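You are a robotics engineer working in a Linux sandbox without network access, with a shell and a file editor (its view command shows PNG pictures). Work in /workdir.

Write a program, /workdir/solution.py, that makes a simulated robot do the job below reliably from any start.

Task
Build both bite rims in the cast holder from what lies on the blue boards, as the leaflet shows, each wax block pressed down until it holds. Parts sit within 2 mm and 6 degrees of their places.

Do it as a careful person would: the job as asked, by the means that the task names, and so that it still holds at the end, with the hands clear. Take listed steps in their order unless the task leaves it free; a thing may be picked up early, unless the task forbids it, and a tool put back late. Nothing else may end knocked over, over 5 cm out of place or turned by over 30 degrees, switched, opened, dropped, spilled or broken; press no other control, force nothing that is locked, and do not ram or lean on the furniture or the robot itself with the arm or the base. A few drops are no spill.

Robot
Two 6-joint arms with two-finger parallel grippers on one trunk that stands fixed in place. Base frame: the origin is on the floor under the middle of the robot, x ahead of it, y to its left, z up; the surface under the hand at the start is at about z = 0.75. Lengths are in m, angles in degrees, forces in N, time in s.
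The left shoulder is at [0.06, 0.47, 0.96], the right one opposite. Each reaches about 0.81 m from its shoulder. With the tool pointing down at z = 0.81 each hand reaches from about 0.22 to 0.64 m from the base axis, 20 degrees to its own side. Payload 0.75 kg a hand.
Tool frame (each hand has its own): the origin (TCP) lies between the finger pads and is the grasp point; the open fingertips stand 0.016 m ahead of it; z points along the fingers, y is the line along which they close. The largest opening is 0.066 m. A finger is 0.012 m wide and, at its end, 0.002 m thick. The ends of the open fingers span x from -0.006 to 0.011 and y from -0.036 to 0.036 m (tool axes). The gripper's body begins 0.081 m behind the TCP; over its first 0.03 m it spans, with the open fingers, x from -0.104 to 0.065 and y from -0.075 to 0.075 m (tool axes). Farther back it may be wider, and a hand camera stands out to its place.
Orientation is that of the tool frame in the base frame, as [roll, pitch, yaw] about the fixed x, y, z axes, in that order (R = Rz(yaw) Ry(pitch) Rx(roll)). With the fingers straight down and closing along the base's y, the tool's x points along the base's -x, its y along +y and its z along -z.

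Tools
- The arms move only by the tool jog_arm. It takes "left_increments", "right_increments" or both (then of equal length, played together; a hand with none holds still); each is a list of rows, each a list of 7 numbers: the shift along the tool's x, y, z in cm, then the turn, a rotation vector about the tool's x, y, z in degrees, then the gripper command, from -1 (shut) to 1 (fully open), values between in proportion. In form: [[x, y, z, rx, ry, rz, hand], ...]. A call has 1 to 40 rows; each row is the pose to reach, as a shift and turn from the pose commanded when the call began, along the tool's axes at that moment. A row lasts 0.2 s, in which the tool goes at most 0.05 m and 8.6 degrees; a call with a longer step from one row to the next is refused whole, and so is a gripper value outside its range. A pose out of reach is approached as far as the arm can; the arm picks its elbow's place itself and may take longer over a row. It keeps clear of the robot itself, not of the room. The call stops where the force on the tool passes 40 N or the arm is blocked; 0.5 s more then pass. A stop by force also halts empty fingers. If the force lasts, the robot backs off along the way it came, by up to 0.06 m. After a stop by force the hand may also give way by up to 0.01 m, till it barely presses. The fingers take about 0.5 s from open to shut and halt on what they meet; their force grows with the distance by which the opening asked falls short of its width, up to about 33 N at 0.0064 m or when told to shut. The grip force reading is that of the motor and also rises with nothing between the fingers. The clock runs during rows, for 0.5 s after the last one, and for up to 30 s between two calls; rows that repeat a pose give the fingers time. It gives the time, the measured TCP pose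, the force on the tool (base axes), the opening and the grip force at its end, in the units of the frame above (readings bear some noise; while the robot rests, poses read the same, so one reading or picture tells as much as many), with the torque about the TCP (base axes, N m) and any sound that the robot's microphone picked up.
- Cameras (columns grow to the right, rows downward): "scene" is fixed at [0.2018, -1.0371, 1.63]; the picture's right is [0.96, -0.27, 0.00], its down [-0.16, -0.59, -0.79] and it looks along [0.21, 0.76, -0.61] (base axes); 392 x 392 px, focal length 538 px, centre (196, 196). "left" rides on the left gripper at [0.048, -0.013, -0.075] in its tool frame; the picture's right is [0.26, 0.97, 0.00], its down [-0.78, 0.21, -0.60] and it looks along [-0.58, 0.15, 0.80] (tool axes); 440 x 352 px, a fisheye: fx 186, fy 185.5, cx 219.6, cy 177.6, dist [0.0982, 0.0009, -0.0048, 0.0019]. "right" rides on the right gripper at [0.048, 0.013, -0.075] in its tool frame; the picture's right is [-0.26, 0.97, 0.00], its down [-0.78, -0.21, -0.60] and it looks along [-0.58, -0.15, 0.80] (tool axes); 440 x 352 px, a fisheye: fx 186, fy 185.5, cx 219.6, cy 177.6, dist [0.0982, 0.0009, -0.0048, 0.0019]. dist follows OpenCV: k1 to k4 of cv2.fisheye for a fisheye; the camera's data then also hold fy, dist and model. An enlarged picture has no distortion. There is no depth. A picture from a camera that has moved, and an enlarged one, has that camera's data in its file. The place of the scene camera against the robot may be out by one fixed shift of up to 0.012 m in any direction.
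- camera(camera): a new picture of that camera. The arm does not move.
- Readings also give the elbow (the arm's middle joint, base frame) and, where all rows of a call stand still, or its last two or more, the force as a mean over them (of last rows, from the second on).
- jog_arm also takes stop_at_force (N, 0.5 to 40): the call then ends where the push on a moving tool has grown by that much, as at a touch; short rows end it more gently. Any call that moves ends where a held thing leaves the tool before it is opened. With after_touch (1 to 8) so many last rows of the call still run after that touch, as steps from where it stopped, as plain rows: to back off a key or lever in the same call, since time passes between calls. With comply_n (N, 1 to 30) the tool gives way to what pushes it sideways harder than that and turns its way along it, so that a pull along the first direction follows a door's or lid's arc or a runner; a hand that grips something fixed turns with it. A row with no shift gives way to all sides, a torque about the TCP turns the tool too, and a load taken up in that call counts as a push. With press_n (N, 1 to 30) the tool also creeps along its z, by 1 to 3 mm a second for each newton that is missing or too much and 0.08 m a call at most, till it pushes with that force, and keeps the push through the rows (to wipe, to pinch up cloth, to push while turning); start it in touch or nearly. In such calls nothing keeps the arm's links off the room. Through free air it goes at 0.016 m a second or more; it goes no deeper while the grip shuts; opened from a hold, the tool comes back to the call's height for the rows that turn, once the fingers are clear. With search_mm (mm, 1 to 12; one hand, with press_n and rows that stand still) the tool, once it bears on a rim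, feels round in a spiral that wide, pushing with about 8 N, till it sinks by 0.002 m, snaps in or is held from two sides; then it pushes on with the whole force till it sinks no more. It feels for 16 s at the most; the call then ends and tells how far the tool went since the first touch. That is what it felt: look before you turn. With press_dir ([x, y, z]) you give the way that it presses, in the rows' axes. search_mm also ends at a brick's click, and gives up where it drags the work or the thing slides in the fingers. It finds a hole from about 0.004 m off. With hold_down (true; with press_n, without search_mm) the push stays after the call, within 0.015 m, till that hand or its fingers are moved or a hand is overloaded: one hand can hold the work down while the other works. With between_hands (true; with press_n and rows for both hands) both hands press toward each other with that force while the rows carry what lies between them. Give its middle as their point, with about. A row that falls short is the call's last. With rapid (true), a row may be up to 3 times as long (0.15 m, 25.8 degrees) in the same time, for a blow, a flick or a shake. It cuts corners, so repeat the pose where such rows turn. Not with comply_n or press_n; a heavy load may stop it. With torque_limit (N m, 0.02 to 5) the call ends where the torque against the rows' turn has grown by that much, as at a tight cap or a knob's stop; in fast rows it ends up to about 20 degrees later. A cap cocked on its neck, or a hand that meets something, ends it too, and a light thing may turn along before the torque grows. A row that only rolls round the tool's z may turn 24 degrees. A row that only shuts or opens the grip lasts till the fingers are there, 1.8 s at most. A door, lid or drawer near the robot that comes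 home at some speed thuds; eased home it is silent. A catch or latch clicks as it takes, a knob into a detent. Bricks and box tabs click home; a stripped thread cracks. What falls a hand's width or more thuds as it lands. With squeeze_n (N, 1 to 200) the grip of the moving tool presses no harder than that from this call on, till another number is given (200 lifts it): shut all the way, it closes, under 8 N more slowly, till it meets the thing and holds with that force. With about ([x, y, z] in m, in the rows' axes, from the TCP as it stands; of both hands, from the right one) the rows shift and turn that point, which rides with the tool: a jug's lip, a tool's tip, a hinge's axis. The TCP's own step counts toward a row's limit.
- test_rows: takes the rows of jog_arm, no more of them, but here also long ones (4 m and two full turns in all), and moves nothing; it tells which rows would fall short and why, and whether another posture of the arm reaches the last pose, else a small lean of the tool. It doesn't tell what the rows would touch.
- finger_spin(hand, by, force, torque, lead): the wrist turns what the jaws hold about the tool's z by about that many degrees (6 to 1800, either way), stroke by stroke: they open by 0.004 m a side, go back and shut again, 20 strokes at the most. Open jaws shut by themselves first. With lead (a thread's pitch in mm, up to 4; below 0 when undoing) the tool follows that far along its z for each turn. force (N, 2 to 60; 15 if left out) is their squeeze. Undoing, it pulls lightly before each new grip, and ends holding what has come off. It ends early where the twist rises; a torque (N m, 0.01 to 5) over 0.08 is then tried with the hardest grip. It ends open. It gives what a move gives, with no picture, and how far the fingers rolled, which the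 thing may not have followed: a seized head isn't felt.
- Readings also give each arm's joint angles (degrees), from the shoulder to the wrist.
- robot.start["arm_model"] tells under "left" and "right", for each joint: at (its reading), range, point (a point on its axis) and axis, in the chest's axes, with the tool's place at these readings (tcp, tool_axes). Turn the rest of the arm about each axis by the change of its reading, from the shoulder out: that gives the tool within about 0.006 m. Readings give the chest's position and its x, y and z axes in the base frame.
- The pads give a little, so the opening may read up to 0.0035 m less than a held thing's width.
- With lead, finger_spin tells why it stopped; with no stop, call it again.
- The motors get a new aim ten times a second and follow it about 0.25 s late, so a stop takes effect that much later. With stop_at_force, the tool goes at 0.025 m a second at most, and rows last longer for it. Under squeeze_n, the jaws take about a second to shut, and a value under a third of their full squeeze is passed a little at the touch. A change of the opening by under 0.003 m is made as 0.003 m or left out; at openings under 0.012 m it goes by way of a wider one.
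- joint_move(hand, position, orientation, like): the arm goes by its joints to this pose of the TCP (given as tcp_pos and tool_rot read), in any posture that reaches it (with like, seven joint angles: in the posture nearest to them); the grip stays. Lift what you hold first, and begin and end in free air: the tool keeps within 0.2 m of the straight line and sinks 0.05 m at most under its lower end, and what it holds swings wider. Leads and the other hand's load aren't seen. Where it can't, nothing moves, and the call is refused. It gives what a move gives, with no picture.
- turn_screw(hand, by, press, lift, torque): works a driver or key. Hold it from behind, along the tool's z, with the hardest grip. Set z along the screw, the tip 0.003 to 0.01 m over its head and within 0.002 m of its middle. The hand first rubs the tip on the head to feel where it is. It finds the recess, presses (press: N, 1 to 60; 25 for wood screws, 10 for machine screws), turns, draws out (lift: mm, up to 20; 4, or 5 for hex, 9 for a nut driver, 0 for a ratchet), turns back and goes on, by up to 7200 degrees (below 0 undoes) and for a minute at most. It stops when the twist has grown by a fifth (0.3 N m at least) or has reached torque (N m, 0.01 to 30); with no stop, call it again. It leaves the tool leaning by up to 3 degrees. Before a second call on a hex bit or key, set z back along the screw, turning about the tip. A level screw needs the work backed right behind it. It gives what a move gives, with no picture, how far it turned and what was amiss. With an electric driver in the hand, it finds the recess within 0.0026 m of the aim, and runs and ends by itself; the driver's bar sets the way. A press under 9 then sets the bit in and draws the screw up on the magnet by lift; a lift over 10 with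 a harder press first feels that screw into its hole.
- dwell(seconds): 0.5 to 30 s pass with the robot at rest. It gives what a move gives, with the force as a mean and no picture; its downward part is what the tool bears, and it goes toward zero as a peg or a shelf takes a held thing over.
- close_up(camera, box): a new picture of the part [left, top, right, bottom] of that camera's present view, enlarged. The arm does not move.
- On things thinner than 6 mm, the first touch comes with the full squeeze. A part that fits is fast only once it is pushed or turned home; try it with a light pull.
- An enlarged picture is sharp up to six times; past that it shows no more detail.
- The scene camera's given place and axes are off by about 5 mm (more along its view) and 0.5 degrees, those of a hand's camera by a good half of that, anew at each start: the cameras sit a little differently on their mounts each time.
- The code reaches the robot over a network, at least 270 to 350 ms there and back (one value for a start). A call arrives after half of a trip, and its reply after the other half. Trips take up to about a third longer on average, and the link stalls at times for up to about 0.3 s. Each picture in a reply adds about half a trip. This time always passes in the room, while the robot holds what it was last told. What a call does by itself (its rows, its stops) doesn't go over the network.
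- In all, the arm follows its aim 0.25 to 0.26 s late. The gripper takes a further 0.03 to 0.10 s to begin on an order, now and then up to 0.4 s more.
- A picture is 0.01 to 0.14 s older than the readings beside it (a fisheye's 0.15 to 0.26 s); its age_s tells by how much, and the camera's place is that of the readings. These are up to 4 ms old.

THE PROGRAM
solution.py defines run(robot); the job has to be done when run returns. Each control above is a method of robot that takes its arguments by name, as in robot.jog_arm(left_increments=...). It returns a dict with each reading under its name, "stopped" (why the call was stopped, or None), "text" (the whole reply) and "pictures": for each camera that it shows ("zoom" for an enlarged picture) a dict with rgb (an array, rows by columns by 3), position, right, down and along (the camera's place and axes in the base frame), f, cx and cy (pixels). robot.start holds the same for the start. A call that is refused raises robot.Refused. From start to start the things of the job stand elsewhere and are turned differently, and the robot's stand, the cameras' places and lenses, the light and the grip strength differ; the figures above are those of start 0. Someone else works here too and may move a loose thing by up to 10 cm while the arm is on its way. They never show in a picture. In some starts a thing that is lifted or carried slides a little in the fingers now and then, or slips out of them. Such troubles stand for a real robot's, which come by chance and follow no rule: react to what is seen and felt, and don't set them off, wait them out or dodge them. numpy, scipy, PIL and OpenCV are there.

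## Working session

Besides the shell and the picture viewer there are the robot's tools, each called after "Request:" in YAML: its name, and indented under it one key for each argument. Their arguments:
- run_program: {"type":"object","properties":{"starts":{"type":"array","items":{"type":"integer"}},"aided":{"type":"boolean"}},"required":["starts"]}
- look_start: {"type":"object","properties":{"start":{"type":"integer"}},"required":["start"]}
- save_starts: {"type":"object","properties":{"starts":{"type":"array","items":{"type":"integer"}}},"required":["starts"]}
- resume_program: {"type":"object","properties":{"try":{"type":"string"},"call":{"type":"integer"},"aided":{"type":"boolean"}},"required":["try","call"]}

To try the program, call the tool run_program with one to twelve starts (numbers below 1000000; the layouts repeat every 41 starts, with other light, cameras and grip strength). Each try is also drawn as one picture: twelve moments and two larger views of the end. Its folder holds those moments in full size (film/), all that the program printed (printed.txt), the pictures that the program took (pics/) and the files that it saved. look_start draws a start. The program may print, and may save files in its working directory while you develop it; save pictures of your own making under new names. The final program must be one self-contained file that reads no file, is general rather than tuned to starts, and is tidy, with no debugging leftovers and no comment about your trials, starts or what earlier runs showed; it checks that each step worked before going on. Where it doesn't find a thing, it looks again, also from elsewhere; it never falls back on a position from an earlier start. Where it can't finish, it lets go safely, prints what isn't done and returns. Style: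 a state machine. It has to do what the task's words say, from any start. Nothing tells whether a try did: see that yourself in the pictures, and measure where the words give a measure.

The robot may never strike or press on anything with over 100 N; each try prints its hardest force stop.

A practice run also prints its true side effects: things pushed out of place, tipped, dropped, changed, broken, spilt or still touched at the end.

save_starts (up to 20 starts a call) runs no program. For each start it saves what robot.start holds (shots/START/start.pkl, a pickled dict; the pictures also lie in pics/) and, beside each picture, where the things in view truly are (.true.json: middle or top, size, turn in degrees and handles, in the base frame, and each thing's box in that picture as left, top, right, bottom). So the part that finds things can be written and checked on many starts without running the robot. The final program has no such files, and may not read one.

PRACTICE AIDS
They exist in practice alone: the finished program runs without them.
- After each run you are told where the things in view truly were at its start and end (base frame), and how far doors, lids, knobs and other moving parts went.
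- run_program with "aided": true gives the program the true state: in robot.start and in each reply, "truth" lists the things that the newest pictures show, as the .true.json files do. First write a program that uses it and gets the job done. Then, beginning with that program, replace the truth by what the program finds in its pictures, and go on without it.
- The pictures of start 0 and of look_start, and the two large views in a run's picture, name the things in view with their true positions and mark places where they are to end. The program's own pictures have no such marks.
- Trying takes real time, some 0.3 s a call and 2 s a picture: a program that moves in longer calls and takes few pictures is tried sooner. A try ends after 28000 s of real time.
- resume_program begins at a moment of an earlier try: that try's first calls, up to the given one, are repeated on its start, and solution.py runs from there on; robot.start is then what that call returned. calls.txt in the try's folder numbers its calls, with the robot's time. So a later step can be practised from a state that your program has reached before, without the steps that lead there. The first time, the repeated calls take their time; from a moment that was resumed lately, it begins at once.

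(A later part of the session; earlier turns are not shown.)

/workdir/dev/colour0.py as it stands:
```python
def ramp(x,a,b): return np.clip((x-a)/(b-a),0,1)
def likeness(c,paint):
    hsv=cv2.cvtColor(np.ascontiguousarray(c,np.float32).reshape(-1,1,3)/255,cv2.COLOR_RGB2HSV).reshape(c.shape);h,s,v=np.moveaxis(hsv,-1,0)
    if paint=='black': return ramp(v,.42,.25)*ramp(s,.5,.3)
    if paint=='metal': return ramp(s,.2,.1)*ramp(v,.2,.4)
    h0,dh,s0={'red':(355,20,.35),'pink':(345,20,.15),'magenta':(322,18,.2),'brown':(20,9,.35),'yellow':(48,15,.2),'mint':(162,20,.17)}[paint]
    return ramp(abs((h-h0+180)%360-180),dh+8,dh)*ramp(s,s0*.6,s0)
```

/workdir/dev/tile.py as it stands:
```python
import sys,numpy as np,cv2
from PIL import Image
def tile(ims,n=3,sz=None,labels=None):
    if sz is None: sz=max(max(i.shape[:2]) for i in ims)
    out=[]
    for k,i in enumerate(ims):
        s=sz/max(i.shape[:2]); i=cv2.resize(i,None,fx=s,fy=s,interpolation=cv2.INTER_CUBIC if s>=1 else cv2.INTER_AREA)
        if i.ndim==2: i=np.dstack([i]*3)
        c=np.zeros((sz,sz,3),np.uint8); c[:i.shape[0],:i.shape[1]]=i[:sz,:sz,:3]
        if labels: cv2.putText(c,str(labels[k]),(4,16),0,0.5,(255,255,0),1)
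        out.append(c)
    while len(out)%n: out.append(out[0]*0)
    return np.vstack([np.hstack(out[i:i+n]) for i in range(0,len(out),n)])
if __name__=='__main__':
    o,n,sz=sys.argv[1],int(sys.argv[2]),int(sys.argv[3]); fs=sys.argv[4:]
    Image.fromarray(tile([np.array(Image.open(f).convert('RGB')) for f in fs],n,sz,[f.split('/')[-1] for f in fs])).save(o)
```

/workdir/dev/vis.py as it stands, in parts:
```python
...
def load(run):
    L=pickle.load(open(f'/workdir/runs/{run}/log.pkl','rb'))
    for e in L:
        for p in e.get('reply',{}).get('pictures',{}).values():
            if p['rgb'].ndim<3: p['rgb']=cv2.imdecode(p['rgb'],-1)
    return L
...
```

```bash
cd /workdir/runs; f(){ echo "=== $1"; awk -v a=$2 -v b=$3 '$1>=a && $1<=b' 015_start$1/trace.txt | cut -c1-160; }; f 1 202 262; f 7 176 268; f 14 122 210
```

```text
=== 1
 202  442     obs [ 77  69  85] err[-2.8  2.2 -0.3] yaw  0.7 tilt 0.3/0.0 miss [ 0.4  0.6 -0.6 -0.1  0.1  0.1] H err[-2.5  1.8 -0.0] 
 202  442 done release upper baseplate [559.3 -15.8 782.3]
 202  442   hold curved block left w 10 lean -18 q [-29.4  49.2  69.9 -19.5  63.0 -85.3]
 205  457     obs [ 78] err[-2.5  2.2 -5.1] yaw  2.2 tilt 17.6/21.0
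 207  461     obs [ 76] err[-2.2  2.1 -4.8] yaw  2.7 tilt 17.4/21.0
 218  480     settle 10 calls [ 1.7 -1.2  3.8 -0.3 -0.0  0.6]
 219  482     grip 0.0 -> 10.8
 221  484     obs [ 64] err[ 0.7  3.5 -2.1] yaw 17.2 tilt 5.5/3.0 held [-2.1 -1.1  1.4  1.9 11.5  1.6]
 221  484   stage [ 356.0  199.9  758.0] 180 0
 224  499     obs [ 62] err[-5.7  1.2 -2.1] yaw 16.7 tilt 4.2/3.0 held [-2.4 -1.3  1.3  0.4 16.0  0.9]
 226  503     settle 1 calls [ 0.2 -0.7  1.2 -0.1  0.1 -0.4]
 228  506     grip 19.0 -> 19.6
 230  509     obs [ 82] err[-2.4  1.3 -2.2] yaw  0.2 tilt 3.6/0.0
 230  509 done set_down curved block [ 359.6  212.3  761.8]
 230  509   hold curved block left w 10 lean -44 q [-61.6  28.0 131.2  91.3  38.2  29.3]
 232  513     obs [ 76] err[-1.1  0.9 -4.7] yaw  0.6 tilt 4.5/0.0
 232  513   hold curved block left w 10 lean -36 q [-52.2  23.5 134.5 107.5  22.4  41.2]
 234  518     obs [ 81] err[-2.4  1.5 -2.8] yaw  0.5 tilt 5.7/0.0
 234  518   hold curved block left w 10 lean -3 q [-40.9  30.3 105.0   3.2  46.9  -6.3]
 236  527     obs [ 80] err[-1.7  1.9 -3.7] yaw  0.5 tilt 4.2/0.0
 238  530     obs [ 76] err[-0.9  1.4 -3.3] yaw  0.6 tilt 4.1/0.0
 248  548     settle 10 calls [-4.8  4.6  2.3  1.3  1.6 -0.4]
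 259  567     settle 10 calls [-0.1  2.7 10.5  0.6  0.3 -0.7]
 260  568     grip 0.0 -> 0.0
 260  568   XX grasp the fingers have not closed on the curved block  
 261  570     grip 19.0 -> 18.9
=== 7
 176  314     grip 0.0 -> 54.2
 178  316     obs [ 78] err[-0.2  2.5 -0.3] yaw -0.6 tilt 0.8/1.0 held [ 0.2  0.3 -2.1  0.5  0.3  0.1]
 181  327     obs [ 76  58  76] err[-0.8  1.2 -1.0] yaw  0.0 tilt 1.1/0.0 miss [-1.5 -1.5 38.1  0.9 -0.7 -0.1] H err[-0.2  1.2 -0.3] 
 184  333     settle 2 calls [ 0.7  0.3 -0.0  0.1 -0.6  0.0]
 185  333     obs [ 72  59  75] err[-0.0  1.4 -1.2] yaw -0.1 tilt 0.2/0.0 miss [ 0.5  0.6  8.5 -0.1  0.4 -0.4] H err[-0.1  1.6  0.2] 
 187  337     settle 1 calls [ 0.3 -0.2  0.5 -0.3 -0.1 -0.1]
 188  337     obs [ 73  61  74] err[-0.5  1.0 -1.4] yaw  0.1 tilt 0.4/1.0 miss [ 0.3  0.1  9.5 -0.1 -0.2 -0.2] H err[-0.1  1.4 -0.0] 
 191  342     press 1 [1.87, -1.55, 8.76]
 192  343     grip 64.0 -> 64.2
 194  346     obs [ 69  50  73] err[-0.5  1.4 -0.4] yaw  0.3 tilt 2.1/0.0 miss [ 0.2 -0.2 -0.4  1.3  1.5 -0.1] H err[-0.3  1.2 -0.1] 
 194  346 done release upper baseplate [ 383.5  160.6  782.0]
 194  346   hold curved block left w 10 lean -20 q [-58.9  13.8 149.7  43.4  40.0 -16.6]
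 196  351     obs [ 83] err[ 0.2  1.8 -1.3] yaw -1.1 tilt 20.6/21.0
 198  355     obs [ 82] err[ 0.1  1.8 -0.6] yaw -1.3 tilt 20.8/21.0
 208  366     settle 10 calls [-2.0  6.7 18.6  1.8  1.1 -0.6]
 219  377     settle 10 calls [-1.9  6.6 36.5  1.8  1.1 -0.6]
 220  379     grip 0.0 -> 0.0
 220  379   XX grasp the fingers have not closed on the curved block  
 221  380     grip 19.0 -> 19.0
 223  383 done recover curved block [ 213.1  376.8  760.4]
 226  387 done search curved block [ 212.8  376.9  754.7]
 226  387   hold curved block left w 10 lean -9 q [-32.8  10.8 147.3  -4.1  33.4 -42.9]
 228  393     obs [ 54] err[-1.0  1.3 -0.7] yaw  0.1 tilt 2.3/21.0
 230  396     obs [ 52] err[-1.5  1.7  1.0] yaw  2.4 tilt 6.1/21.0
 241  408     settle 10 calls [ 0.5 -0.1 14.0  0.7  4.7 -1.8]
 242  410     grip 0.0 -> 0.0
 242  410   XX grasp the fingers have not closed on the curved block  
 243  411     grip 19.0 -> 19.0
 245  415 done recover curved block [ 211.5  376.7  762.0]
 248  418 done search curved block [ 213.0  377.1  754.7]
 248  418   hold curved block left w 10 lean -8 q [-33.2  10.4 147.9  -3.4  32.4 -43.8]
 250  424     obs [ 52] err[-0.8  3.1 -2.9] yaw -0.5 tilt 10.8/21.0
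 250  424   hold curved block left w 10 lean -19 q [-50.3  11.5 148.8  32.6  37.3   3.0]
 252  432     obs [ 78] err[ 0.3  2.9 -3.3] yaw  1.9 tilt 9.6/21.0
 254  436     obs [ 84] err[ 0.2  2.4 -2.8] yaw  1.2 tilt 9.8/21.0
 265  448     settle 10 calls [-0.4  1.5 11.2  1.5  1.1  0.5]
 266  449     grip 0.0 -> 0.0
 266  449   XX grasp the fingers have not closed on the curved block  
 267  451     grip 19.0 -> 19.0
=== 14
 122  234     grip 0.0 -> 56.2
 124  236     obs [ 53] err[-3.7  0.8 -0.4] yaw  0.5 tilt 0.3/0.0 held [-0.9 -0.1 -0.5 -0.2 -0.0  0.1]
 126  242     obs [ 79  51] err[-2.7  1.9  0.3] yaw  0.8 tilt 0.7/0.0 miss [-0.4 -0.9 38.9 -0.4  0.5  0.2] H err[-2.2  1.3 -0.1] 
 128  245     obs [ 75  57] err[-2.2  2.4  0.7] yaw  0.3 tilt 4.3/5.0 miss [-0.3  0.3  3.0 -1.0 -4.1  1.0] H err[-2.0  2.1  0.4] 
 132  252     settle 3 calls [ 0.5  0.5 -0.2  1.1 -0.8  0.5]
 133  252     obs [ 74  52] err[-2.6  2.3  0.3] yaw  0.6 tilt 0.8/1.0 miss [-0.7 -0.9  6.9 -0.3  0.7  0.2] H err[-2.4  2.1  0.0] 
 139  262     settle 5 calls [ 0.7  0.3 -0.8  0.3 -1.0  0.4]
 140  262     obs [ 74  53] err[-2.0  2.2  0.6] yaw  0.8 tilt 1.0/1.0 miss [-0.4 -0.7  6.1 -0.5  0.9  0.4] H err[-2.4  2.0  0.1] 
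 143  267     press 1 [8.18, -7.25, 5.44]
 144  269     grip 66.0 -> 66.0
 146  271     obs [ 73  57] err[-3.0  1.8  2.5] yaw  0.2 tilt 2.3/0.0 miss [ 0.4 -0.0  1.6 -2.3  0.4 -0.1] H err[-2.4  1.9  0.6] 
 146  271 done release mint cast [ 580.2   43.2  774.0]
 146  271   hold upper baseplate left w 15 lean -35 q [-13.9  53.5  67.1 -28.0  84.2 -33.9]
 149  286     obs [ 61] err[-4.3  2.9 -3.2] yaw  1.1 tilt 2.6/0.0
 151  290     obs [ 59] err[-4.1  3.2 -2.6] yaw  1.2 tilt 2.1/0.0
 152  292     settle 1 calls [ 0.1 -0.9 -2.7  1.1 -0.3 -0.7]
 155  297     settle 2 calls [-0.1 -0.7  1.4 -0.1  0.1  0.0]
 156  299     grip 0.0 -> 15.2
 157  301    !! stopped in row 5 (left hand): the held thing left the tool; the commanded pose is now the measured one
 157  301   XX grasp the left arm was stopped: stopped in row 5 (left hand): the held thing left the tool; the commanded pose is now the measured one  
 158  302     grip 24.0 -> 24.0
 160  306 done recover upper baseplate [ 459.8  284.2  790.6]
 163  310 done search upper baseplate [ 462.3  282.7  762.0]
 163  310   hold upper baseplate left w 15 lean -27 q [-12.0  41.4  88.1 -33.2  59.6 -57.7]
 165  318     obs [ 60] err[-5.8  2.2 -1.2] yaw  1.5 tilt 9.8/0.0
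 167  321     obs [ 75] err[-4.4  1.8 -0.7] yaw  0.9 tilt 7.6/0.0
 168  323     settle 1 calls [ 0.6  0.1 -1.9  0.2  0.1  0.0]
 170  327     grip 0.0 -> 14.9
 172  329     obs [ 77] err[-5.0  2.7  0.8] yaw  0.4 tilt 5.1/1.0 held [-0.1 -0.1 -2.1 -2.0  2.5  1.8]
 175  346     obs [ 77   6  79] err[-1.8  1.4 -0.1] yaw -1.1 tilt 3.9/6.0 miss [ 0.4 -0.1 41.9  3.3  2.1 -1.6] H err[-2.0  1.6 -0.2] 
 178  352     settle 2 calls [-0.7  0.3  0.1  0.2  0.2 -0.0]
 179  352     obs [ 73  10  72] err[-2.0  1.5  0.3] yaw -0.7 tilt 0.2/2.0 miss [ 0.5  0.4  9.4 -0.2  0.1 -0.0] H err[-1.9  2.1 -0.4] 
 182  357     press 1 [-16.71, 15.07, 9.63]
 183  358     grip 24.0 -> 24.7
 185  361     obs [ 73  33  77] err[-1.7  1.5  1.0] yaw  0.0 tilt 0.6/0.0 miss [-1.5 -0.0  0.2 -0.6 -0.1  0.7] H err[-2.0  1.6  0.6] 
 185  361 done release upper baseplate [ 582.3   43.5  782.7]
 185  361   hold curved block left w 10 lean -32 q [-46.0  42.0  91.7 -49.6  34.3 -92.5]
 189  381     obs [ 85] err[-2.0  0.6 -1.8] yaw  0.7 tilt 0.6/0.0
 191  384     obs [ 85] err[-1.8  0.8 -1.6] yaw  0.8 tilt 0.7/0.0
 193  388     settle 1 calls [ 0.3 -0.2  0.2 -0.0  0.6 -0.2]
 194  390     grip 0.0 -> 12.2
 194  390   XX grasp the fingers have not closed on the curved block  
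 195  392     grip 19.0 -> 19.2
 197  396 done recover curved block [ 348.2   12.8  754.4]
 200  404 done search curved block [ 350.6   14.6  754.1]
 200  404   hold curved block left w 10 lean -32 q [-44.1  50.4  73.8 -41.2  56.4 -76.6]
 202  413     obs [ 85] err[-2.0  1.4 -2.1] yaw  0.3 tilt 0.6/0.0
 204  417     obs [ 84] err[-2.0  1.4 -1.7] yaw  0.3 tilt 0.4/0.0
 206  421     settle 1 calls [ 0.1 -0.6  0.3 -0.0 -0.1 -0.0]
 207  422     grip 0.0 -> 12.4
 207  422   XX grasp the fingers have not closed on the curved block  
 208  424     grip 19.0 -> 19.4
 210  428 done recover curved block [ 350.0   15.4  754.3]
```

```bash
cd /workdir/runs; f(){ echo "=== $1"; awk -v a=$2 -v b=$3 '$1>=a && $1<=b' 015_start$1/trace.txt | cut -c1-160; }; f 3 218 320; f 3 560 612;  f 16 205 300; f 16 356 425
```

```text
=== 3
 219  470     obs [ 68  74  78  76] err[-2.2  1.4  0.1] yaw -0.1 tilt 1.1/0.0 miss [ 0.0 -0.1  0.4  0.1 -1.1  0.9] H err[-2.5  1.2 -0.2] 
 219  470 done release first red block [ 536.8   19.3  792.7]
 219  470   hold second red block right w 10 lean -32 q [  53.7   46.7   80.6   16.1   21.2  142.3]
 222  485     obs [ 83  77  49  48  83] err[-1.4  1.4 -3.4] yaw-82.1 tilt 172.8/0.0
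 222  485   hold second red block left w 24 lean -9 q [-52.0  46.4  75.5   1.7  46.4 144.6]
 226  505     obs [ 82  82  68  74  80] err[-1.9  0.3 -0.1] yaw-35.9 tilt 178.3/0.0
 226  505   hold second red block left w 24 lean -35 q [-59.8  41.2  94.9  57.0  25.1  88.9]
 228  511     obs [ 79  79  49  68  75] err[-2.5 -0.0  1.0] yaw -6.6 tilt 179.0/0.0
 230  514     obs [ 83] err[-2.2  0.5 -0.0] yaw 37.4 tilt 179.5/0.0
 232  519     settle 1 calls [ 0.7  0.5  0.6 -0.2 -0.4  0.3]
 233  520     grip 0.0 -> 23.0
 235  522     obs [ 81] err[-3.0 -0.4 -0.6] yaw-86.5 tilt 178.3/1.0 held [-0.9  0.1  0.2  1.6  0.1  1.2]
 235  522   stage [ 424.1  181.3  763.0] 60 90
 238  535     obs [ 67] err[-2.0  3.8 -0.7] yaw  2.3 tilt 88.9/91.0 held [-2.3  0.3  2.6  1.5 -0.7  0.6]
 241  541     grip 33.0 -> 32.8
 243  544     obs [ 76] err[-2.0  2.9 -1.0] yaw-54.4 tilt 91.6/90.0
 243  544 done set_down second red block [ 426.0  184.9  762.0]
 243  544   hold second red block left w 24 lean -36 q [-21.9  42.2  91.1 -42.1  58.9 -55.6]
 245  552     obs [ 79  79  71  58  80] err[-2.4  1.9 -0.2] yaw-51.8 tilt 94.0/90.0
 247  556     obs [ 77] err[-2.8  1.4 -0.9] yaw-51.2 tilt 96.6/90.0
 249  560     grip 0.0 -> 22.7
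 251  563     obs [ 78] err[-4.1  0.0 -4.0] yaw-68.7 tilt 102.0/90.0 held [-1.7  0.3  3.6 -1.7  4.8 -0.1]
 251  563   stage [ 356.0  164.0  758.0] 0 0
 253  573     obs [ 51] err[-2.4 -0.2 -0.4] yaw  1.3 tilt 11.9/168.0 held [-1.4  0.1  2.6 -0.7 -7.0 -0.4]
 255  577     settle 1 calls [ 0.1  0.8  1.0  0.6  0.3  0.3]
 257  581     grip 33.0 -> 33.8
 259  583     obs [ 73] err[-2.3 -0.1 -0.6] yaw  0.0 tilt 1.9/180.0
 259  583 done set_down second red block [ 357.7  162.9  763.4]
 259  583   hold second red block right w 10 lean -40 q [  60.2   62.8   50.3   29.1   33.2  126.2]
 262  599     obs [ 83  77  70  48  83] err[-2.2  2.7 -5.7] yaw 13.0 tilt 176.5/180.0
 262  599   hold second red block left w 24 lean 48 q [-34.1  60.8  58.9 -24.7 101.4 150.9]
 265  615     obs [ 70  70  73  56  73] err[-4.7  0.4 -1.3] yaw 18.5 tilt 175.7/180.0
 267  620     obs [ 69] err[-4.4  0.7 -0.9] yaw  9.8 tilt 177.3/180.0
 269  624     grip 0.0 -> 22.7
 271  626     obs [ 64] err[-3.6  0.5  0.0] yaw-66.7 tilt 179.2/180.0 held [-1.0  0.2 -1.3 -1.6 -1.7 -0.9]
 271  626   stage [ 332.0  180.3  763.0] 90 90
 273  636     obs [ 75] err[-2.2  2.8 -6.6] yaw 62.7 tilt 86.1/91.0 held [-2.8  0.6  4.4 -2.0  1.9 -1.1]
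 276  642     grip 33.0 -> 32.8
 278  644     obs [ 80] err[-2.9  0.1 -1.0] yaw-25.4 tilt 89.0/90.0
 278  644 done set_down second red block [ 330.1  185.1  762.0]
 278  644   hold second red block left w 24 lean -41 q [-27.3  27.0 130.4 -89.0  34.7 -36.1]
 280  655     obs [ 80  80  73  67  81] err[-2.7  0.3 -0.2] yaw-23.9 tilt 97.3/90.0
 280  655   hold second red block left w 24 lean -41 q [-26.8  27.5 129.3 -86.1  36.0 -39.2]
 282  659     obs [ 84  84  77  56  80] err[-2.5  0.7  0.5] yaw-23.5 tilt 90.6/90.0
 284  664     obs [ 80] err[-3.2  0.6 -0.2] yaw-23.1 tilt 92.7/90.0
 286  668     settle 1 calls [ 0.6 -0.7  0.1 -0.1  0.0 -0.1]
 287  670     grip 0.0 -> 23.0
 289  672     obs [ 77] err[-3.2  0.6 -1.2] yaw-47.8 tilt 96.1/90.0 held [-0.6  0.2  1.0 -0.1  3.4 -0.4]
 289  672   stage [ 356.0  164.0  758.0] 0 0
 291  683     obs [ 53] err[-1.9  0.1  0.2] yaw  2.8 tilt 6.4/7.0 held [-0.9  0.1  0.5  0.4 -2.8 -0.3]
 293  687     settle 1 calls [-0.2 -0.9  0.3 -0.2  0.7  0.2]
 295  690     grip 33.0 -> 33.0
 297  693     obs [ 69] err[-1.2 -0.1 -0.1] yaw  1.1 tilt 1.9/0.0
 297  693 done set_down second red block [ 357.8  162.9  763.9]
 297  693   hold second red block right w 10 lean -40 q [  60.3   62.3   51.5   29.9   31.8  126.2]
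 300  708     obs [ 83  77  48  53  83] err[-3.3  3.1 -6.1] yaw 32.5 tilt 176.8/0.0
 300  708   hold second red block left w 24 lean 49 q [-34.6  61.5  57.9 -23.8 102.6 151.3]
 303  725     obs [ 70  70  72  52  72] err[-4.1  0.9 -1.4] yaw 16.8 tilt 175.7/0.0
 305  730     obs [ 68] err[-4.4  1.8 -0.1] yaw 16.1 tilt 177.4/0.0
 307  734     settle 2 calls [ 0.2 -0.2 -0.1 -0.6  1.0  0.6]
 309  738     settle 1 calls [ 0.1 -0.4  0.6 -1.5  0.9  0.5]
 310  740     grip 0.0 -> 22.7
 312  742     obs [ 63] err[-3.7  0.3 -0.6] yaw 10.0 tilt 179.3/0.0 held [ 0.9  0.1  0.2  1.7 -0.8 -0.3]
 312  742   stage [ 332.0  180.3  763.0] 90 90
 314  752     obs [ 77] err[-3.2  2.3 -6.6] yaw-72.3 tilt 85.3/89.0 held [-0.6 -0.1  5.8  1.2  3.6 -0.4]
 317  758     grip 33.0 -> 32.8
 319  760     obs [ 79] err[-1.5  1.0 -4.7] yaw-17.9 tilt 92.0/90.0
 319  760 done set_down second red block [ 332.5  185.0  758.3]
 319  760   hold second red block left w 24 lean -36 q [-27.7  28.0 124.9 -71.3  35.6 -58.0]
=== 3
 562 1426     settle 2 calls [-0.0 -0.2  0.9  0.6 -0.2  0.1]
 563 1426     obs [ 57  84  70  72  65] err[-1.4 -4.6 -1.6] yaw  2.3 tilt 0.4/18.0 miss [ 0.6  0.3 16.1  0.0 -0.4 -0.1] H err[-1.9  1.4 -0.7] 
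 574 1446     settle 10 calls [ 0.9 -0.3  2.7  0.2  0.1  0.6]
 575 1446     obs [ 58  82  75  75  62] err[-1.9 -5.2 -1.5] yaw  2.0 tilt 0.2/17.0 miss [ 0.6  0.7  5.4 -0.1  0.2 -0.2] H err[-1.7  1.1 -0.9] 
 586 1465     settle 10 calls [ 1.4 -0.6  2.6  0.5  0.3  0.4]
 587 1465     obs [ 59  81  74  75  63] err[-1.0 -5.2 -1.8] yaw  2.6 tilt 0.5/17.0 miss [ 0.6  1.6  5.1 -0.2  0.5  0.6] H err[-1.4  1.2 -0.8] 
 598 1485     settle 10 calls [ 1.5 -0.4  3.0  0.1 -0.1  0.5]
 599 1485     obs [ 58  82  74  73  65] err[-1.0 -5.0 -1.3] yaw  2.5 tilt 0.3/17.0 miss [ 0.5  1.6  5.3  0.2  0.1  0.4] H err[-1.6  1.2 -0.6] 
 610 1505     settle 10 calls [ 1.4 -0.2  2.1  0.9 -0.2  0.8]
 611 1505     obs [ 58  81  77  76  65] err[-1.2 -4.7 -2.1] yaw  1.9 tilt 1.0/16.0 miss [ 0.1  1.7  4.5  0.4  0.9  1.1] H err[-1.7  1.2 -0.6] 
 611 1505   XX align the second red block cannot be brought over its place  
 612 1507 done recover second red block [536.8 -19.7 796.9]
 612 1507   XX best_stage there is no place to bring the second red block  
=== 16
 205  394    !! heard: snap
 206  396     press 2 [-4.11, 4.0, 12.79]
 207  397     grip 19.0 -> 18.8
 209  400     obs [ 73  69  77  78] err[ 2.6  0.4  0.7] yaw  0.5 tilt 0.5/0.0 miss [-0.3  0.1  0.9 -0.3 -0.4  0.3] H err[ 2.2 -0.5 -0.1] 
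 209  400 done release first red block [ 444.6   75.4  792.9]
 209  400   hold second red block left w 10 lean -15 q [-30.9  23.5 123.0 -32.9  43.8  -6.4]
 212  412     obs [ 81  74  44  41  81] err[ 2.8 -1.8 -3.9] yaw-37.2 tilt 169.2/0.0
 212  412   hold second red block left w 24 lean -34 q [-54.2  37.7 100.0  13.9  74.5  25.9]
 214  420     obs [ 79  79  48  61  77] err[ 1.1 -0.5 -8.4] yaw 40.3 tilt 171.8/0.0
 214  420   hold second red block left w 24 lean 49 q [ -55.6   48.0   88.5   16.0   91.5 -153.0]
 216  429     obs [ 78  78  82  67  78] err[ 1.5 -0.4 -0.4] yaw-28.6 tilt 175.7/0.0
 218  432     obs [ 77] err[ 1.4  0.0 -0.4] yaw-21.7 tilt 176.9/0.0
 220  436     grip 0.0 -> 22.9
 222  438     obs [ 74] err[ 1.2  2.4 -0.8] yaw-68.9 tilt 178.7/1.0 held [-2.2 -0.1  0.9  0.4 -1.5  0.2]
 222  438   stage [ 373.3  184.1  763.0] 30 90
 225  450     obs [ 79] err[ 3.9  1.2 -7.0] yaw 12.8 tilt 86.6/89.0 held [-3.1 -0.1  4.8 -0.4  1.9  0.0]
 228  456     grip 33.0 -> 33.9
 230  458     obs [ 78] err[ 1.7 -1.1 -2.0] yaw-87.6 tilt 93.1/90.0
 230  458 done set_down second red block [ 376.7  186.9  761.0]
 230  458   hold second red block left w 24 lean -37 q [-25.3  44.8  86.9 -34.5  73.6 -38.0]
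 232  469     obs [ 77  77  70  58  79] err[ 0.8 -0.9 -1.3] yaw 88.2 tilt 94.0/90.0
 234  473     obs [ 77] err[ 1.7 -1.5 -0.8] yaw 85.7 tilt 96.0/90.0
 236  477     settle 2 calls [ 0.2  0.3 -0.4  1.0 -0.2 -0.2]
 247  495     settle 10 calls [ 2.6  0.3  2.9 -0.4  0.5  0.9]
 248  497     grip 0.0 -> 22.9
 250  499     obs [ 76] err[ 1.2 -1.7 -2.3] yaw-88.6 tilt 101.8/89.0 held [-1.3  0.3  6.2  2.2  5.0  2.2]
 250  499   stage [ 356.0  188.0  758.0] 60 0
 253  510     obs [ 61] err[ 2.6  1.5 -0.1] yaw -7.2 tilt 10.8/169.0 held [-2.2  0.8  5.5  2.2 -5.8  2.1]
 256  516     grip 33.0 -> 33.9
 258  518     obs [ 75] err[ 2.6  1.6 -1.5] yaw -5.8 tilt 4.2/180.0
 258  518 done set_down second red block [ 356.6  186.6  762.5]
 258  518   hold second red block left w 10 lean -12 q [-42.3  37.0  92.6  -2.7  63.6 -12.2]
 260  525     obs [ 80  74  74  50  80] err[ 4.0 -0.8 -6.7] yaw 60.8 tilt 175.9/180.0
 260  525   hold second red block left w 24 lean 48 q [ -61.2   49.8   83.1   35.9   83.7 -145.4]
 262  534     obs [ 72  72  65  76  74] err[ 2.0  0.7 -1.0] yaw 39.4 tilt 175.2/180.0
 264  538     obs [ 66] err[ 2.4  0.8 -0.6] yaw 50.4 tilt 176.5/180.0
 265  540     settle 1 calls [ 0.4 -1.1  0.6  0.4 -0.3 -0.2]
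 267  543     settle 1 calls [ 0.3  0.3  0.1  0.5  0.1 -0.1]
 268  545     grip 0.0 -> 22.9
 270  547     obs [ 73] err[ 2.0  1.4 -0.6] yaw-41.8 tilt 177.2/177.0 held [-1.1  0.1  1.7  1.2 -1.4 -0.9]
 270  547   stage [ 386.7  191.9  763.0] 30 90
 272  559     obs [ 78] err[ 0.0 -1.0 -7.0] yaw 54.1 tilt 86.1/92.0 held [-2.5 -0.1  6.9  1.6  2.3 -0.5]
 275  564     grip 33.0 -> 32.8
 277  566     obs [ 79] err[ 1.1 -0.4 -4.6] yaw-78.3 tilt 91.2/90.0
 277  566 done set_down second red block [ 383.1  190.6  758.4]
 277  566   hold second red block left w 24 lean -35 q [-57.7  33.1 112.0  55.2  44.4  43.8]
 279  577     obs [ 79  79  70  79  79] err[ 2.1 -1.0 -1.0] yaw-80.0 tilt 93.3/90.0
 281  581     obs [ 79] err[ 2.3 -0.8 -1.5] yaw-80.0 tilt 95.4/90.0
 292  600     settle 10 calls [ 0.5 -2.7  2.1  0.3  0.5 -0.3]
 293  601     grip 0.0 -> 22.6
 295  603     obs [ 77] err[ 3.3 -0.5 -2.8] yaw 85.2 tilt 101.8/91.0 held [ 2.3  0.2  7.6  4.6  6.8  2.0]
 295  603   stage [ 356.0  188.0  758.0] -120 0
 297  614     obs [ 58] err[ 1.8  1.5  0.5] yaw -5.6 tilt 6.5/11.0 held [ 1.4  0.3  6.7  4.9  0.4  2.1]
 300  620     grip 33.0 -> 33.6
=== 16
 356  758    !! stopped in row 8 (left hand): the force on the tool passed its limit at 52 N (the readings are from after the stop); the commanded pose is now t
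 356  758   XX grasp the left arm was stopped: stopped in row 8 (left hand): the force on the tool passed its limit at 52 N (the readings are from after the sto
 358  761 done recover second red block [ 356.1  184.9  756.9]
 362  768 done search second red block [ 368.2  177.2  763.3]
 362  768   hold second red block left w 10 lean -15 q [-40.8  40.4  86.2  -5.6  68.7 -16.4]
 364  774     obs [ 77  77  39  65  79] err[ 2.7 -0.7 -0.6] yaw -0.1 tilt 4.7/180.0
 366  777     obs [ 68] err[ 3.2 -0.4 -1.2] yaw -0.0 tilt 5.9/180.0
 367  779     settle 1 calls [ 1.1 -0.0  0.7 -1.0  0.6  0.0]
 369  783     settle 1 calls [ 1.0  0.2  0.7  0.2 -0.3  0.1]
 370  784     grip 0.0 -> 9.0
 372  787     obs [ 74] err[ 2.8 -0.0 -0.3] yaw  0.2 tilt 6.6/177.0 held [ 1.5  0.4 -0.1 -1.6  3.3 -1.5]
 374  794     obs [ 74  57  66  75  67] err[ 1.9  0.0 -1.2] yaw  1.2 tilt 2.3/177.0 miss [-0.7 -1.1 37.2  0.2  2.2 -0.4] H err[ 2.4 -0.5 -0.5] 
 379  803     settle 4 calls [-0.6  0.7 -1.5  0.5  0.8  0.3]
 380  803     obs [ 73  59  73  76  69] err[ 2.5 -0.6  0.0] yaw -0.1 tilt 0.9/179.0 miss [-1.3 -0.4 12.6 -0.6  0.6 -0.6] H err[ 2.5 -0.9  0.4] 
 383  809     settle 2 calls [ 0.1 -0.4 -1.4  0.8 -1.1  0.2]
 384  809     obs [ 74  58  70  76  67] err[ 2.3 -0.1  0.0] yaw -1.2 tilt 1.6/178.0 miss [ 0.5  0.0 13.9  1.3  0.8 -0.7] H err[ 2.5 -0.8  0.1] 
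 392  822     settle 7 calls [-0.0  0.3 -0.1  0.7 -0.6  0.1]
 393  822     obs [ 74  59  74  75  68] err[ 2.2 -0.3 -0.2] yaw  0.0 tilt 1.5/178.0 miss [-0.1  0.2  2.8  1.4  0.4  0.7] H err[ 2.6 -0.5 -0.0] 
 399  832     press 5 [7.6, -9.74, 29.37]
 399  832   XX press the second red block does not take hold  
 400  834 done recover second red block [ 452.1   38.3  793.1]
 402  837     obs [ 76  58  59  74  69] err[ 2.4 -0.9 -1.4] yaw -0.5 tilt 1.8/179.0 miss [-0.2 -1.3 37.8 -1.7 -0.3  0.5] H err[ 2.3 -0.7 -0.2] 
 406  844     settle 3 calls [-0.9 -0.4 -0.2  1.0 -1.2 -0.0]
 407  844     obs [ 75  57  75  75  66] err[ 2.8 -0.3 -0.5] yaw -0.7 tilt 1.5/178.0 miss [ 0.3 -1.3 14.5  1.0  0.9 -0.8] H err[ 2.7 -0.5 -0.1] 
 409  846     obs [ 75  56  72  76  66] err[ 2.4  0.1 -0.7] yaw -1.3 tilt 0.9/179.0 miss [ 0.3  0.5 14.2  0.8  0.1 -0.3] H err[ 2.6 -0.6  0.1] 
 413  853     settle 3 calls [-0.3  0.0  0.1  1.5 -0.5  0.1]
 414  853     obs [ 73  53  72  74  69] err[ 2.6  0.3 -0.1] yaw -0.6 tilt 1.5/178.0 miss [-0.2 -0.2  2.7  0.6  1.3  0.7] H err[ 2.6 -0.5  0.1] 
 420  863     press 5 [13.08, -17.14, 30.45]
 420  863   XX press the second red block does not take hold  
 421  865   stage [ 308.0   92.0  750.0] 0 0
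 421  865 done recover second red block [ 452.3   37.4  792.7]
 423  871     obs [ 76] err[ 2.6 -0.9 -0.0] yaw -0.1 tilt 0.9/179.0 held [  1.7   0.0  -1.3 -47.0   1.6 173.7]
```

```bash
cd /workdir/dev; cat > calls.py <<'E'
from vis import *
run,a,b=sys.argv[1],int(sys.argv[2]),int(sys.argv[3])
L=load(run)
np.set_printoptions(precision=1,suppress=True,linewidth=220,sign=' ',floatmode='fixed')
for n in range(a,min(b+1,len(L))):
    e=L[n]
    if e['call']!='jog_arm': print(n,e['call'],e.get('refused',''));continue
    side='left' if 'left_increments' in e['kw'] else 'right'
    if 'reply' not in e: print(n,'refused',e['refused'][:80]);continue
    r=e['reply'];rows=np.array(e['kw'][side+'_increments'])
    extra=[l for l in r['text'].splitlines() if not l.startswith(('left','right','clock','chest','time'))]
    print(n,side[0],len(rows),'p',np.array(r[side+'_tcp_pos'])*1e3,'q',np.array(r[side+'_joint angles']),'F',np.array(r[side+'_contact_force']),'w %.1f'%(r[side+'_grip_width']*1e3),str(extra)[:int(sys.argv[4]) if len(sys.argv)>4 else 0])
E
python calls.py 015_start1 235 262 200; python calls.py 015_start7 195 212 200
```

```text
235 l 35 p [ 368.8  214.2  823.8] q [ 41.1  24.8   0.0 103.1  -3.5  56.6   5.6] F [ 5.4 -5.5 -5.7] w 24.6 []
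236 close_up 
237 l 7 p [ 367.9  215.6  790.4] q [ 41.5  30.2   0.0 102.0  -4.7  55.3   6.9] F [-1.9  1.3 -5.6] w 24.6 []
238 close_up 
239 l 4 p [ 371.1  213.7  795.0] q [ 41.7  29.6   0.0 101.8  -5.3  55.1   7.6] F [ 1.0 -0.2 -2.7] w 24.6 []
240 l 4 p [ 371.0  213.7  795.0] q [ 41.2  29.6   0.0 101.8  -4.3  55.1   6.5] F [ 0.5 -0.4 -2.7] w 24.6 []
241 l 4 p [ 371.9  213.3  795.0] q [ 41.4  29.6   0.0 101.7  -4.7  55.0   7.1] F [ 2.5 -1.1 -2.3] w 24.6 []
242 l 4 p [ 371.8  213.4  796.0] q [ 41.4  29.6   0.0 101.5  -4.7  55.4   7.2] F [-2.0  2.8 -1.7] w 24.6 []
243 l 4 p [ 370.7  214.1  789.8] q [ 41.5  30.6   0.0 101.3  -4.9  55.5   7.4] F [ 5.5 -4.1 -5.6] w 24.6 []
244 l 4 p [ 371.6  213.2  794.3] q [ 41.6  30.0   0.0 101.3  -5.2  55.6   7.8] F [ 2.3 -1.3 -3.3] w 24.6 []
245 l 4 p [ 371.2  213.4  794.5] q [ 41.6  29.9   0.0 101.3  -5.1  55.8   7.4] F [-1.0  1.0 -2.8] w 24.6 []
246 l 4 p [ 370.6  214.1  794.8] q [ 41.6  29.9   0.0 101.3  -5.2  56.0   7.8] F [-2.5  2.3 -2.6] w 24.6 []
247 l 4 p [ 371.0  213.9  795.3] q [ 41.7  29.9   0.0 101.2  -5.4  56.1   7.8] F [-3.9  3.3 -2.9] w 24.6 []
248 l 4 p [ 370.2  213.8  795.3] q [ 41.1  29.9   0.0 101.2  -3.8  56.2   6.4] F [-4.1  4.3 -1.9] w 24.6 []
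249 l 6 p [ 372.7  214.0  785.8] q [ 41.2  30.9   0.0 101.7  -4.8  53.8   6.2] F [-1.4  1.3 15.0] w 24.2 []
250 l 4 p [ 373.3  213.3  785.7] q [ 41.2  30.9   0.0 101.7  -4.7  53.6   6.3] F [-1.1  2.3 13.9] w 24.2 []
251 l 4 p [ 373.5  213.2  785.7] q [ 41.1  30.9   0.0 101.7  -4.5  53.5   6.4] F [-1.6  1.9 12.4] w 24.2 []
252 l 4 p [ 373.7  213.0  785.7] q [ 41.1  30.9   0.0 101.7  -4.4  53.5   6.4] F [-0.5  2.0 13.7] w 24.2 []
253 l 4 p [ 373.8  212.9  785.8] q [ 41.1  30.9   0.0 101.6  -4.4  53.5   6.6] F [-6.8  7.5 10.5] w 24.4 []
254 l 4 p [ 374.0  212.5  785.7] q [ 41.1  30.9   0.0 101.6  -4.5  53.5   6.5] F [-1.0  1.1 12.9] w 24.2 []
255 l 4 p [ 374.1  212.4  785.8] q [ 41.1  30.9   0.0 101.6  -4.5  53.5   6.6] F [-7.9  7.4  9.9] w 24.4 []
256 l 4 p [ 374.2  212.2  785.8] q [ 41.1  30.9   0.0 101.6  -4.5  53.5   6.6] F [-1.8  2.7 12.0] w 24.2 []
257 l 4 p [ 374.4  212.1  785.7] q [ 41.1  30.9   0.0 101.6  -4.5  53.4   6.6] F [-4.8  3.7 12.2] w 24.4 []
258 l 4 p [ 374.4  212.0  785.7] q [ 41.1  30.9   0.0 101.6  -4.5  53.3   6.6] F [-4.7  4.6 12.2] w 24.4 []
259 l 4 p [ 374.5  212.0  785.7] q [ 41.1  30.9   0.0 101.6  -4.4  53.3   6.5] F [-7.8  7.0 12.2] w 24.4 []
260 l 4 p [ 370.9  214.2  786.5] q [ 41.4  30.9   0.0 101.6  -4.9  54.6   6.8] F [ 2.3 -3.1 -3.1] w 0.0 []
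261 l 4 p [ 368.2  219.2  787.6] q [ 41.5  30.9   0.0 101.6  -5.5  56.3   6.5] F [ 1.2  0.3 -2.6] w 18.9 []
262 l 10 p [ 364.6  223.2  852.2] q [41.6 23.8  0.0 99.1 -5.4 67.6  5.1] F [-4.7  5.4 -3.1] w 18.9 []
195 l 21 p [ 223.2  373.1  843.9] q [ 58.8  -2.8   0.0 148.2 -33.2  55.1   1.2] F [ 1.7 -2.5  6.3] w 24.2 ['stops so far: 3, the hardest at 45 N']
196 close_up 
197 l 8 p [ 221.0  378.8  816.4] q [ 58.1   2.2   0.0 150.9 -36.9  47.6   6.8] F [ 1.6 -3.2  7.8] w 23.8 ['stops so far: 3, the hardest at 45 N']
198 close_up 
199 l 4 p [ 221.0  378.9  816.2] q [ 58.1   2.2   0.0 150.9 -36.9  47.5   6.9] F [ 1.9 -2.4  7.8] w 23.8 ['stops so far: 3, the hardest at 45 N']
200 l 4 p [ 221.0  378.9  816.2] q [ 58.1   2.2   0.0 150.9 -36.9  47.5   7.0] F [ 1.4 -3.0  6.6] w 23.7 ['stops so far: 3, the hardest at 45 N']
201 l 4 p [ 221.0  379.0  816.1] q [ 58.1   2.2   0.0 151.0 -37.0  47.5   7.0] F [ 2.0 -2.5  7.5] w 23.7 ['stops so far: 3, the hardest at 45 N']
202 l 4 p [ 221.0  379.0  816.1] q [ 58.1   2.2   0.0 151.0 -37.0  47.5   7.0] F [ 1.2 -2.4  6.0] w 23.7 ['stops so far: 3, the hardest at 45 N']
203 l 4 p [ 221.0  379.0  816.1] q [ 58.1   2.2   0.0 151.0 -37.0  47.5   7.0] F [ 2.0 -2.4  5.8] w 23.7 ['stops so far: 3, the hardest at 45 N']
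204 l 4 p [ 221.0  379.0  816.0] q [ 58.1   2.2   0.0 151.0 -37.0  47.4   7.0] F [ 1.2 -2.4  6.4] w 23.7 ['stops so far: 3, the hardest at 45 N']
205 l 4 p [ 221.0  379.0  816.0] q [ 58.1   2.3   0.0 151.0 -37.0  47.4   7.0] F [ 0.8 -1.9  6.7] w 23.7 ['stops so far: 3, the hardest at 45 N']
206 l 4 p [ 221.0  379.0  816.0] q [ 58.1   2.3   0.0 151.0 -37.0  47.4   7.1] F [ 2.2 -3.5  5.7] w 23.7 ['stops so far: 3, the hardest at 45 N']
207 l 4 p [ 221.0  379.1  815.9] q [ 58.1   2.3   0.0 151.0 -37.0  47.4   7.1] F [ 1.3 -2.0  5.8] w 23.7 ['stops so far: 3, the hardest at 45 N']
208 l 4 p [ 221.0  379.1  815.9] q [ 58.1   2.3   0.0 151.0 -37.0  47.4   7.1] F [ 1.1 -1.5  6.3] w 23.7 ['stops so far: 3, the hardest at 45 N']
209 l 7 p [ 221.0  379.1  815.9] q [ 58.1   2.3   0.0 151.0 -37.0  47.4   7.1] F [ 2.0 -2.3  6.6] w 23.7 ['stops so far: 3, the hardest at 45 N']
210 l 4 p [ 221.0  379.1  815.9] q [ 58.1   2.3   0.0 151.0 -37.0  47.4   7.1] F [ 2.0 -2.0  6.2] w 23.7 ['stops so far: 3, the hardest at 45 N']
211 l 4 p [ 221.0  379.1  815.9] q [ 58.1   2.3   0.0 151.0 -37.0  47.4   7.1] F [ 1.2 -2.0  5.6] w 23.7 ['stops so far: 3, the hardest at 45 N']
212 l 4 p [ 221.0  379.1  815.9] q [ 58.1   2.3   0.0 151.0 -37.0  47.4   7.1] F [ 1.2 -1.8  6.3] w 23.7 ['stops so far: 3, the hardest at 45 N']
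```

```bash
cd /workdir/dev; python - <<'E'
import json,glob
for s in range(20):
    seen={}
    for f in glob.glob(f'/workdir/shots/{s}/**/*.true.json',recursive=True)+glob.glob(f'/workdir/shots/{s}/*.true.json'):
        d=json.load(open(f));d=d if isinstance(d,list) else d.get('things',d)
        for t in d:
            if 'tilt' in t and t['tilt']>3 and any(k in t['name'] for k in('wax','cast','plate')): seen[t['name'],round(t['centre'][0],2),round(t['centre'][1],2)]=t['tilt']
    print(s,seen)
E
ls /workdir/shots /workdir/shots/0 | head -40
```

```text
0 {('mint upper jaw cast', 0.52, 0.3): 8}
1 {('curved wax block', 0.47, 0.15): 21}
2 {('mint upper jaw cast', 0.3, 0.51): 8, ('straight pink wax block', 0.38, -0.23): 90}
3 {('mint upper jaw cast', 0.5, 0.32): 11}
4 {}
5 {('mint upper jaw cast', 0.53, 0.4): 13, ('lower baseplate', 0.43, -0.28): 8}
6 {('lower baseplate', 0.34, -0.12): 16, ('curved wax block', 0.51, 0.34): 22}
7 {('mint upper jaw cast', 0.3, 0.46): 11, ('yellow lower jaw cast', 0.28, 0.23): 10, ('curved wax block', 0.21, 0.37): 20}
8 {('mint upper jaw cast', 0.52, 0.36): 11}
9 {('yellow lower jaw cast', 0.33, -0.11): 11, ('lower baseplate', 0.39, -0.3): 13, ('straight red wax block', 0.31, 0.21): 22}
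10 {('straight pink wax block', 0.32, -0.36): 90}
11 {('lower baseplate', 0.37, -0.04): 13, ('straight pink wax block', 0.49, -0.14): 28}
12 {('lower baseplate', 0.42, -0.32): 7}
13 {('yellow lower jaw cast', 0.47, -0.05): 13, ('lower baseplate', 0.4, -0.22): 12}
14 {}
15 {}
16 {('yellow lower jaw cast', 0.3, -0.11): 8, ('lower baseplate', 0.48, -0.26): 8, ('curved wax block', 0.42, 0.15): 17}
17 {('mint upper jaw cast', 0.41, 0.14): 9}
18 {('yellow lower jaw cast', 0.37, -0.36): 13}
19 {('lower baseplate', 0.46, -0.36): 12}
/workdir/shots:
0
1
10
11
12
13
14
15
16
17
18
19
2
3
4
5
6
7
8
9

/workdir/shots/0:
pics
start.pkl
```

```bash
cd /workdir/dev; python calls.py 015_start1 229 235 300; python - <<'E'
from vis import *
import collections,re
L=load('015_start1')
print(L[233]['reply']['text']); print([k for k in L[233]['reply']])
C=collections.Counter()
for s in (1,2,3,4,5,7,10,11,14,16):
    L=pickle.load(open(f'/workdir/runs/015_start{s}/log.pkl','rb'))
    for e in L[1:]:
        if 'refused' in e: C[re.sub(r'[-\d.]+','#',e['refused'])[:200]]+=1
        if e['call']=='jog_arm' and 'reply' in e:
            for l in e['reply']['text'].splitlines(): C[re.sub(r'[-\d.]+','#',l)[:260].replace('right','left')]+=1
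for k,v in C.most_common(): print(v,k)
E
```

```text
229 l 8 p [ 345.0  208.1  825.8] q [ 54.3  17.8   0.0 119.5 -37.5  40.5 -75.8] F [ 2.3 -3.1 -0.6] w 19.6 []
230 close_up 
231 l 14 p [ 339.3  213.6  829.5] q [ 61.7  16.7   0.0 131.8 -78.1  39.5 -47.1] F [ 0.0 -0.9  3.7] w 24.6 []
232 close_up 
233 l 12 p [ 344.6  220.6  820.2] q [ 52.1  12.9   0.0 134.8 -77.7  21.5 -74.3] F [ 1.2 -2.4 -7.2] w 24.6 []
234 close_up 
235 l 35 p [ 368.8  214.2  823.8] q [ 41.1  24.8   0.0 103.1  -3.5  56.6   5.6] F [ 5.4 -5.5 -5.7] w 24.6 []
clock: 518.3
left_tcp_pos: [0.3446, 0.2206, 0.8202]
left_tool_rot: [-176.2, -33.9, -19.2]
left_contact_force: [1.2, -2.4, -7.2]
left_moment: [0.02, -0.03, -0.04]
left_grip_width: 0.0246
left_gripper_force: 0.0
left_joint angles: [52.1, 12.9, 0.0, 134.8, -77.7, 21.5, -74.3]
left_elbow: [0.1369, 0.3711, 1.239]
right_tcp_pos: [0.3002, -0.475, 1.0012]
right_tool_rot: [-176.9, 0.7, 178.0]
right_contact_force: [0.5, -0.3, -0.4]
right_moment: [0.01, 0.03, 0.02]
right_grip_width: 0.0645
right_gripper_force: 0.0
right_joint angles: [1.4, -21.7, 0.0, 123.3, -3.2, 78.0, 4.0]
right_elbow: [0.0039, -0.4708, 1.2609]
left joints allow a turn about the tool's z of: [100.0, -250.0]
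chest position: [0.0001, 0.0, 0.9601]
chest axes: [[1.0, 0.0, 0.0], [0.0, 1.0, 0.0], [0.0, 0.0, 1.0]]
['stopped', 'text', 'clock', 'left_tcp_pos', 'left_tool_rot', 'left_contact_force', 'left_moment', 'left_grip_width', 'left_gripper_force', 'left_joint angles', 'left_elbow', 'right_tcp_pos', 'right_tool_rot', 'right_contact_force', 'right_moment', 'right_grip_width', 'right_gripper_force', 'right_joint angles', 'right_elbow', "left joints allow a turn about the tool's z of", 'chest position', 'chest axes', 'truth', 'pictures']
6720 left_tcp_pos: [#, #, #]
6720 left_tool_rot: [#, #, #]
6720 left_contact_force: [#, #, #]
6720 left_moment: [#, #, #]
6720 left_grip_width: #
6720 left_gripper_force: #
6720 left_joint angles: [#, #, #, #, #, #, #]
6720 left_elbow: [#, #, #]
3360 clock: #
3360 left joints allow a turn about the tool's z of: [#, #]
3360 chest position: [#, #, #]
3360 chest axes: [[#, #, #], [#, #, #], [#, #, #]]
960 left_mean force: [#, #, #]
798 stops so far: #, the hardest at # N
290 left hand out of reach, approached as far as the arm can: row # (row #: the arm would meet the robot's body; short by # m and # degrees)
15 heard: snap
11 stopped in row # (left hand): the force on the tool passed its limit at # N (the readings are from after the stop); the commanded pose is now the measured one
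3 left hand out of reach, approached as far as the arm can: row # (row #: joint # at its end (# is at the shoulder); short by # m and # degrees)
2 stops so far: #
2 stopped in row # (left hand): the held thing left the tool; the commanded pose is now the measured one
1 heard: thud
1 stopped in row # (left hand): the arm was blocked (hand on something outside); the commanded pose is now the measured one
```

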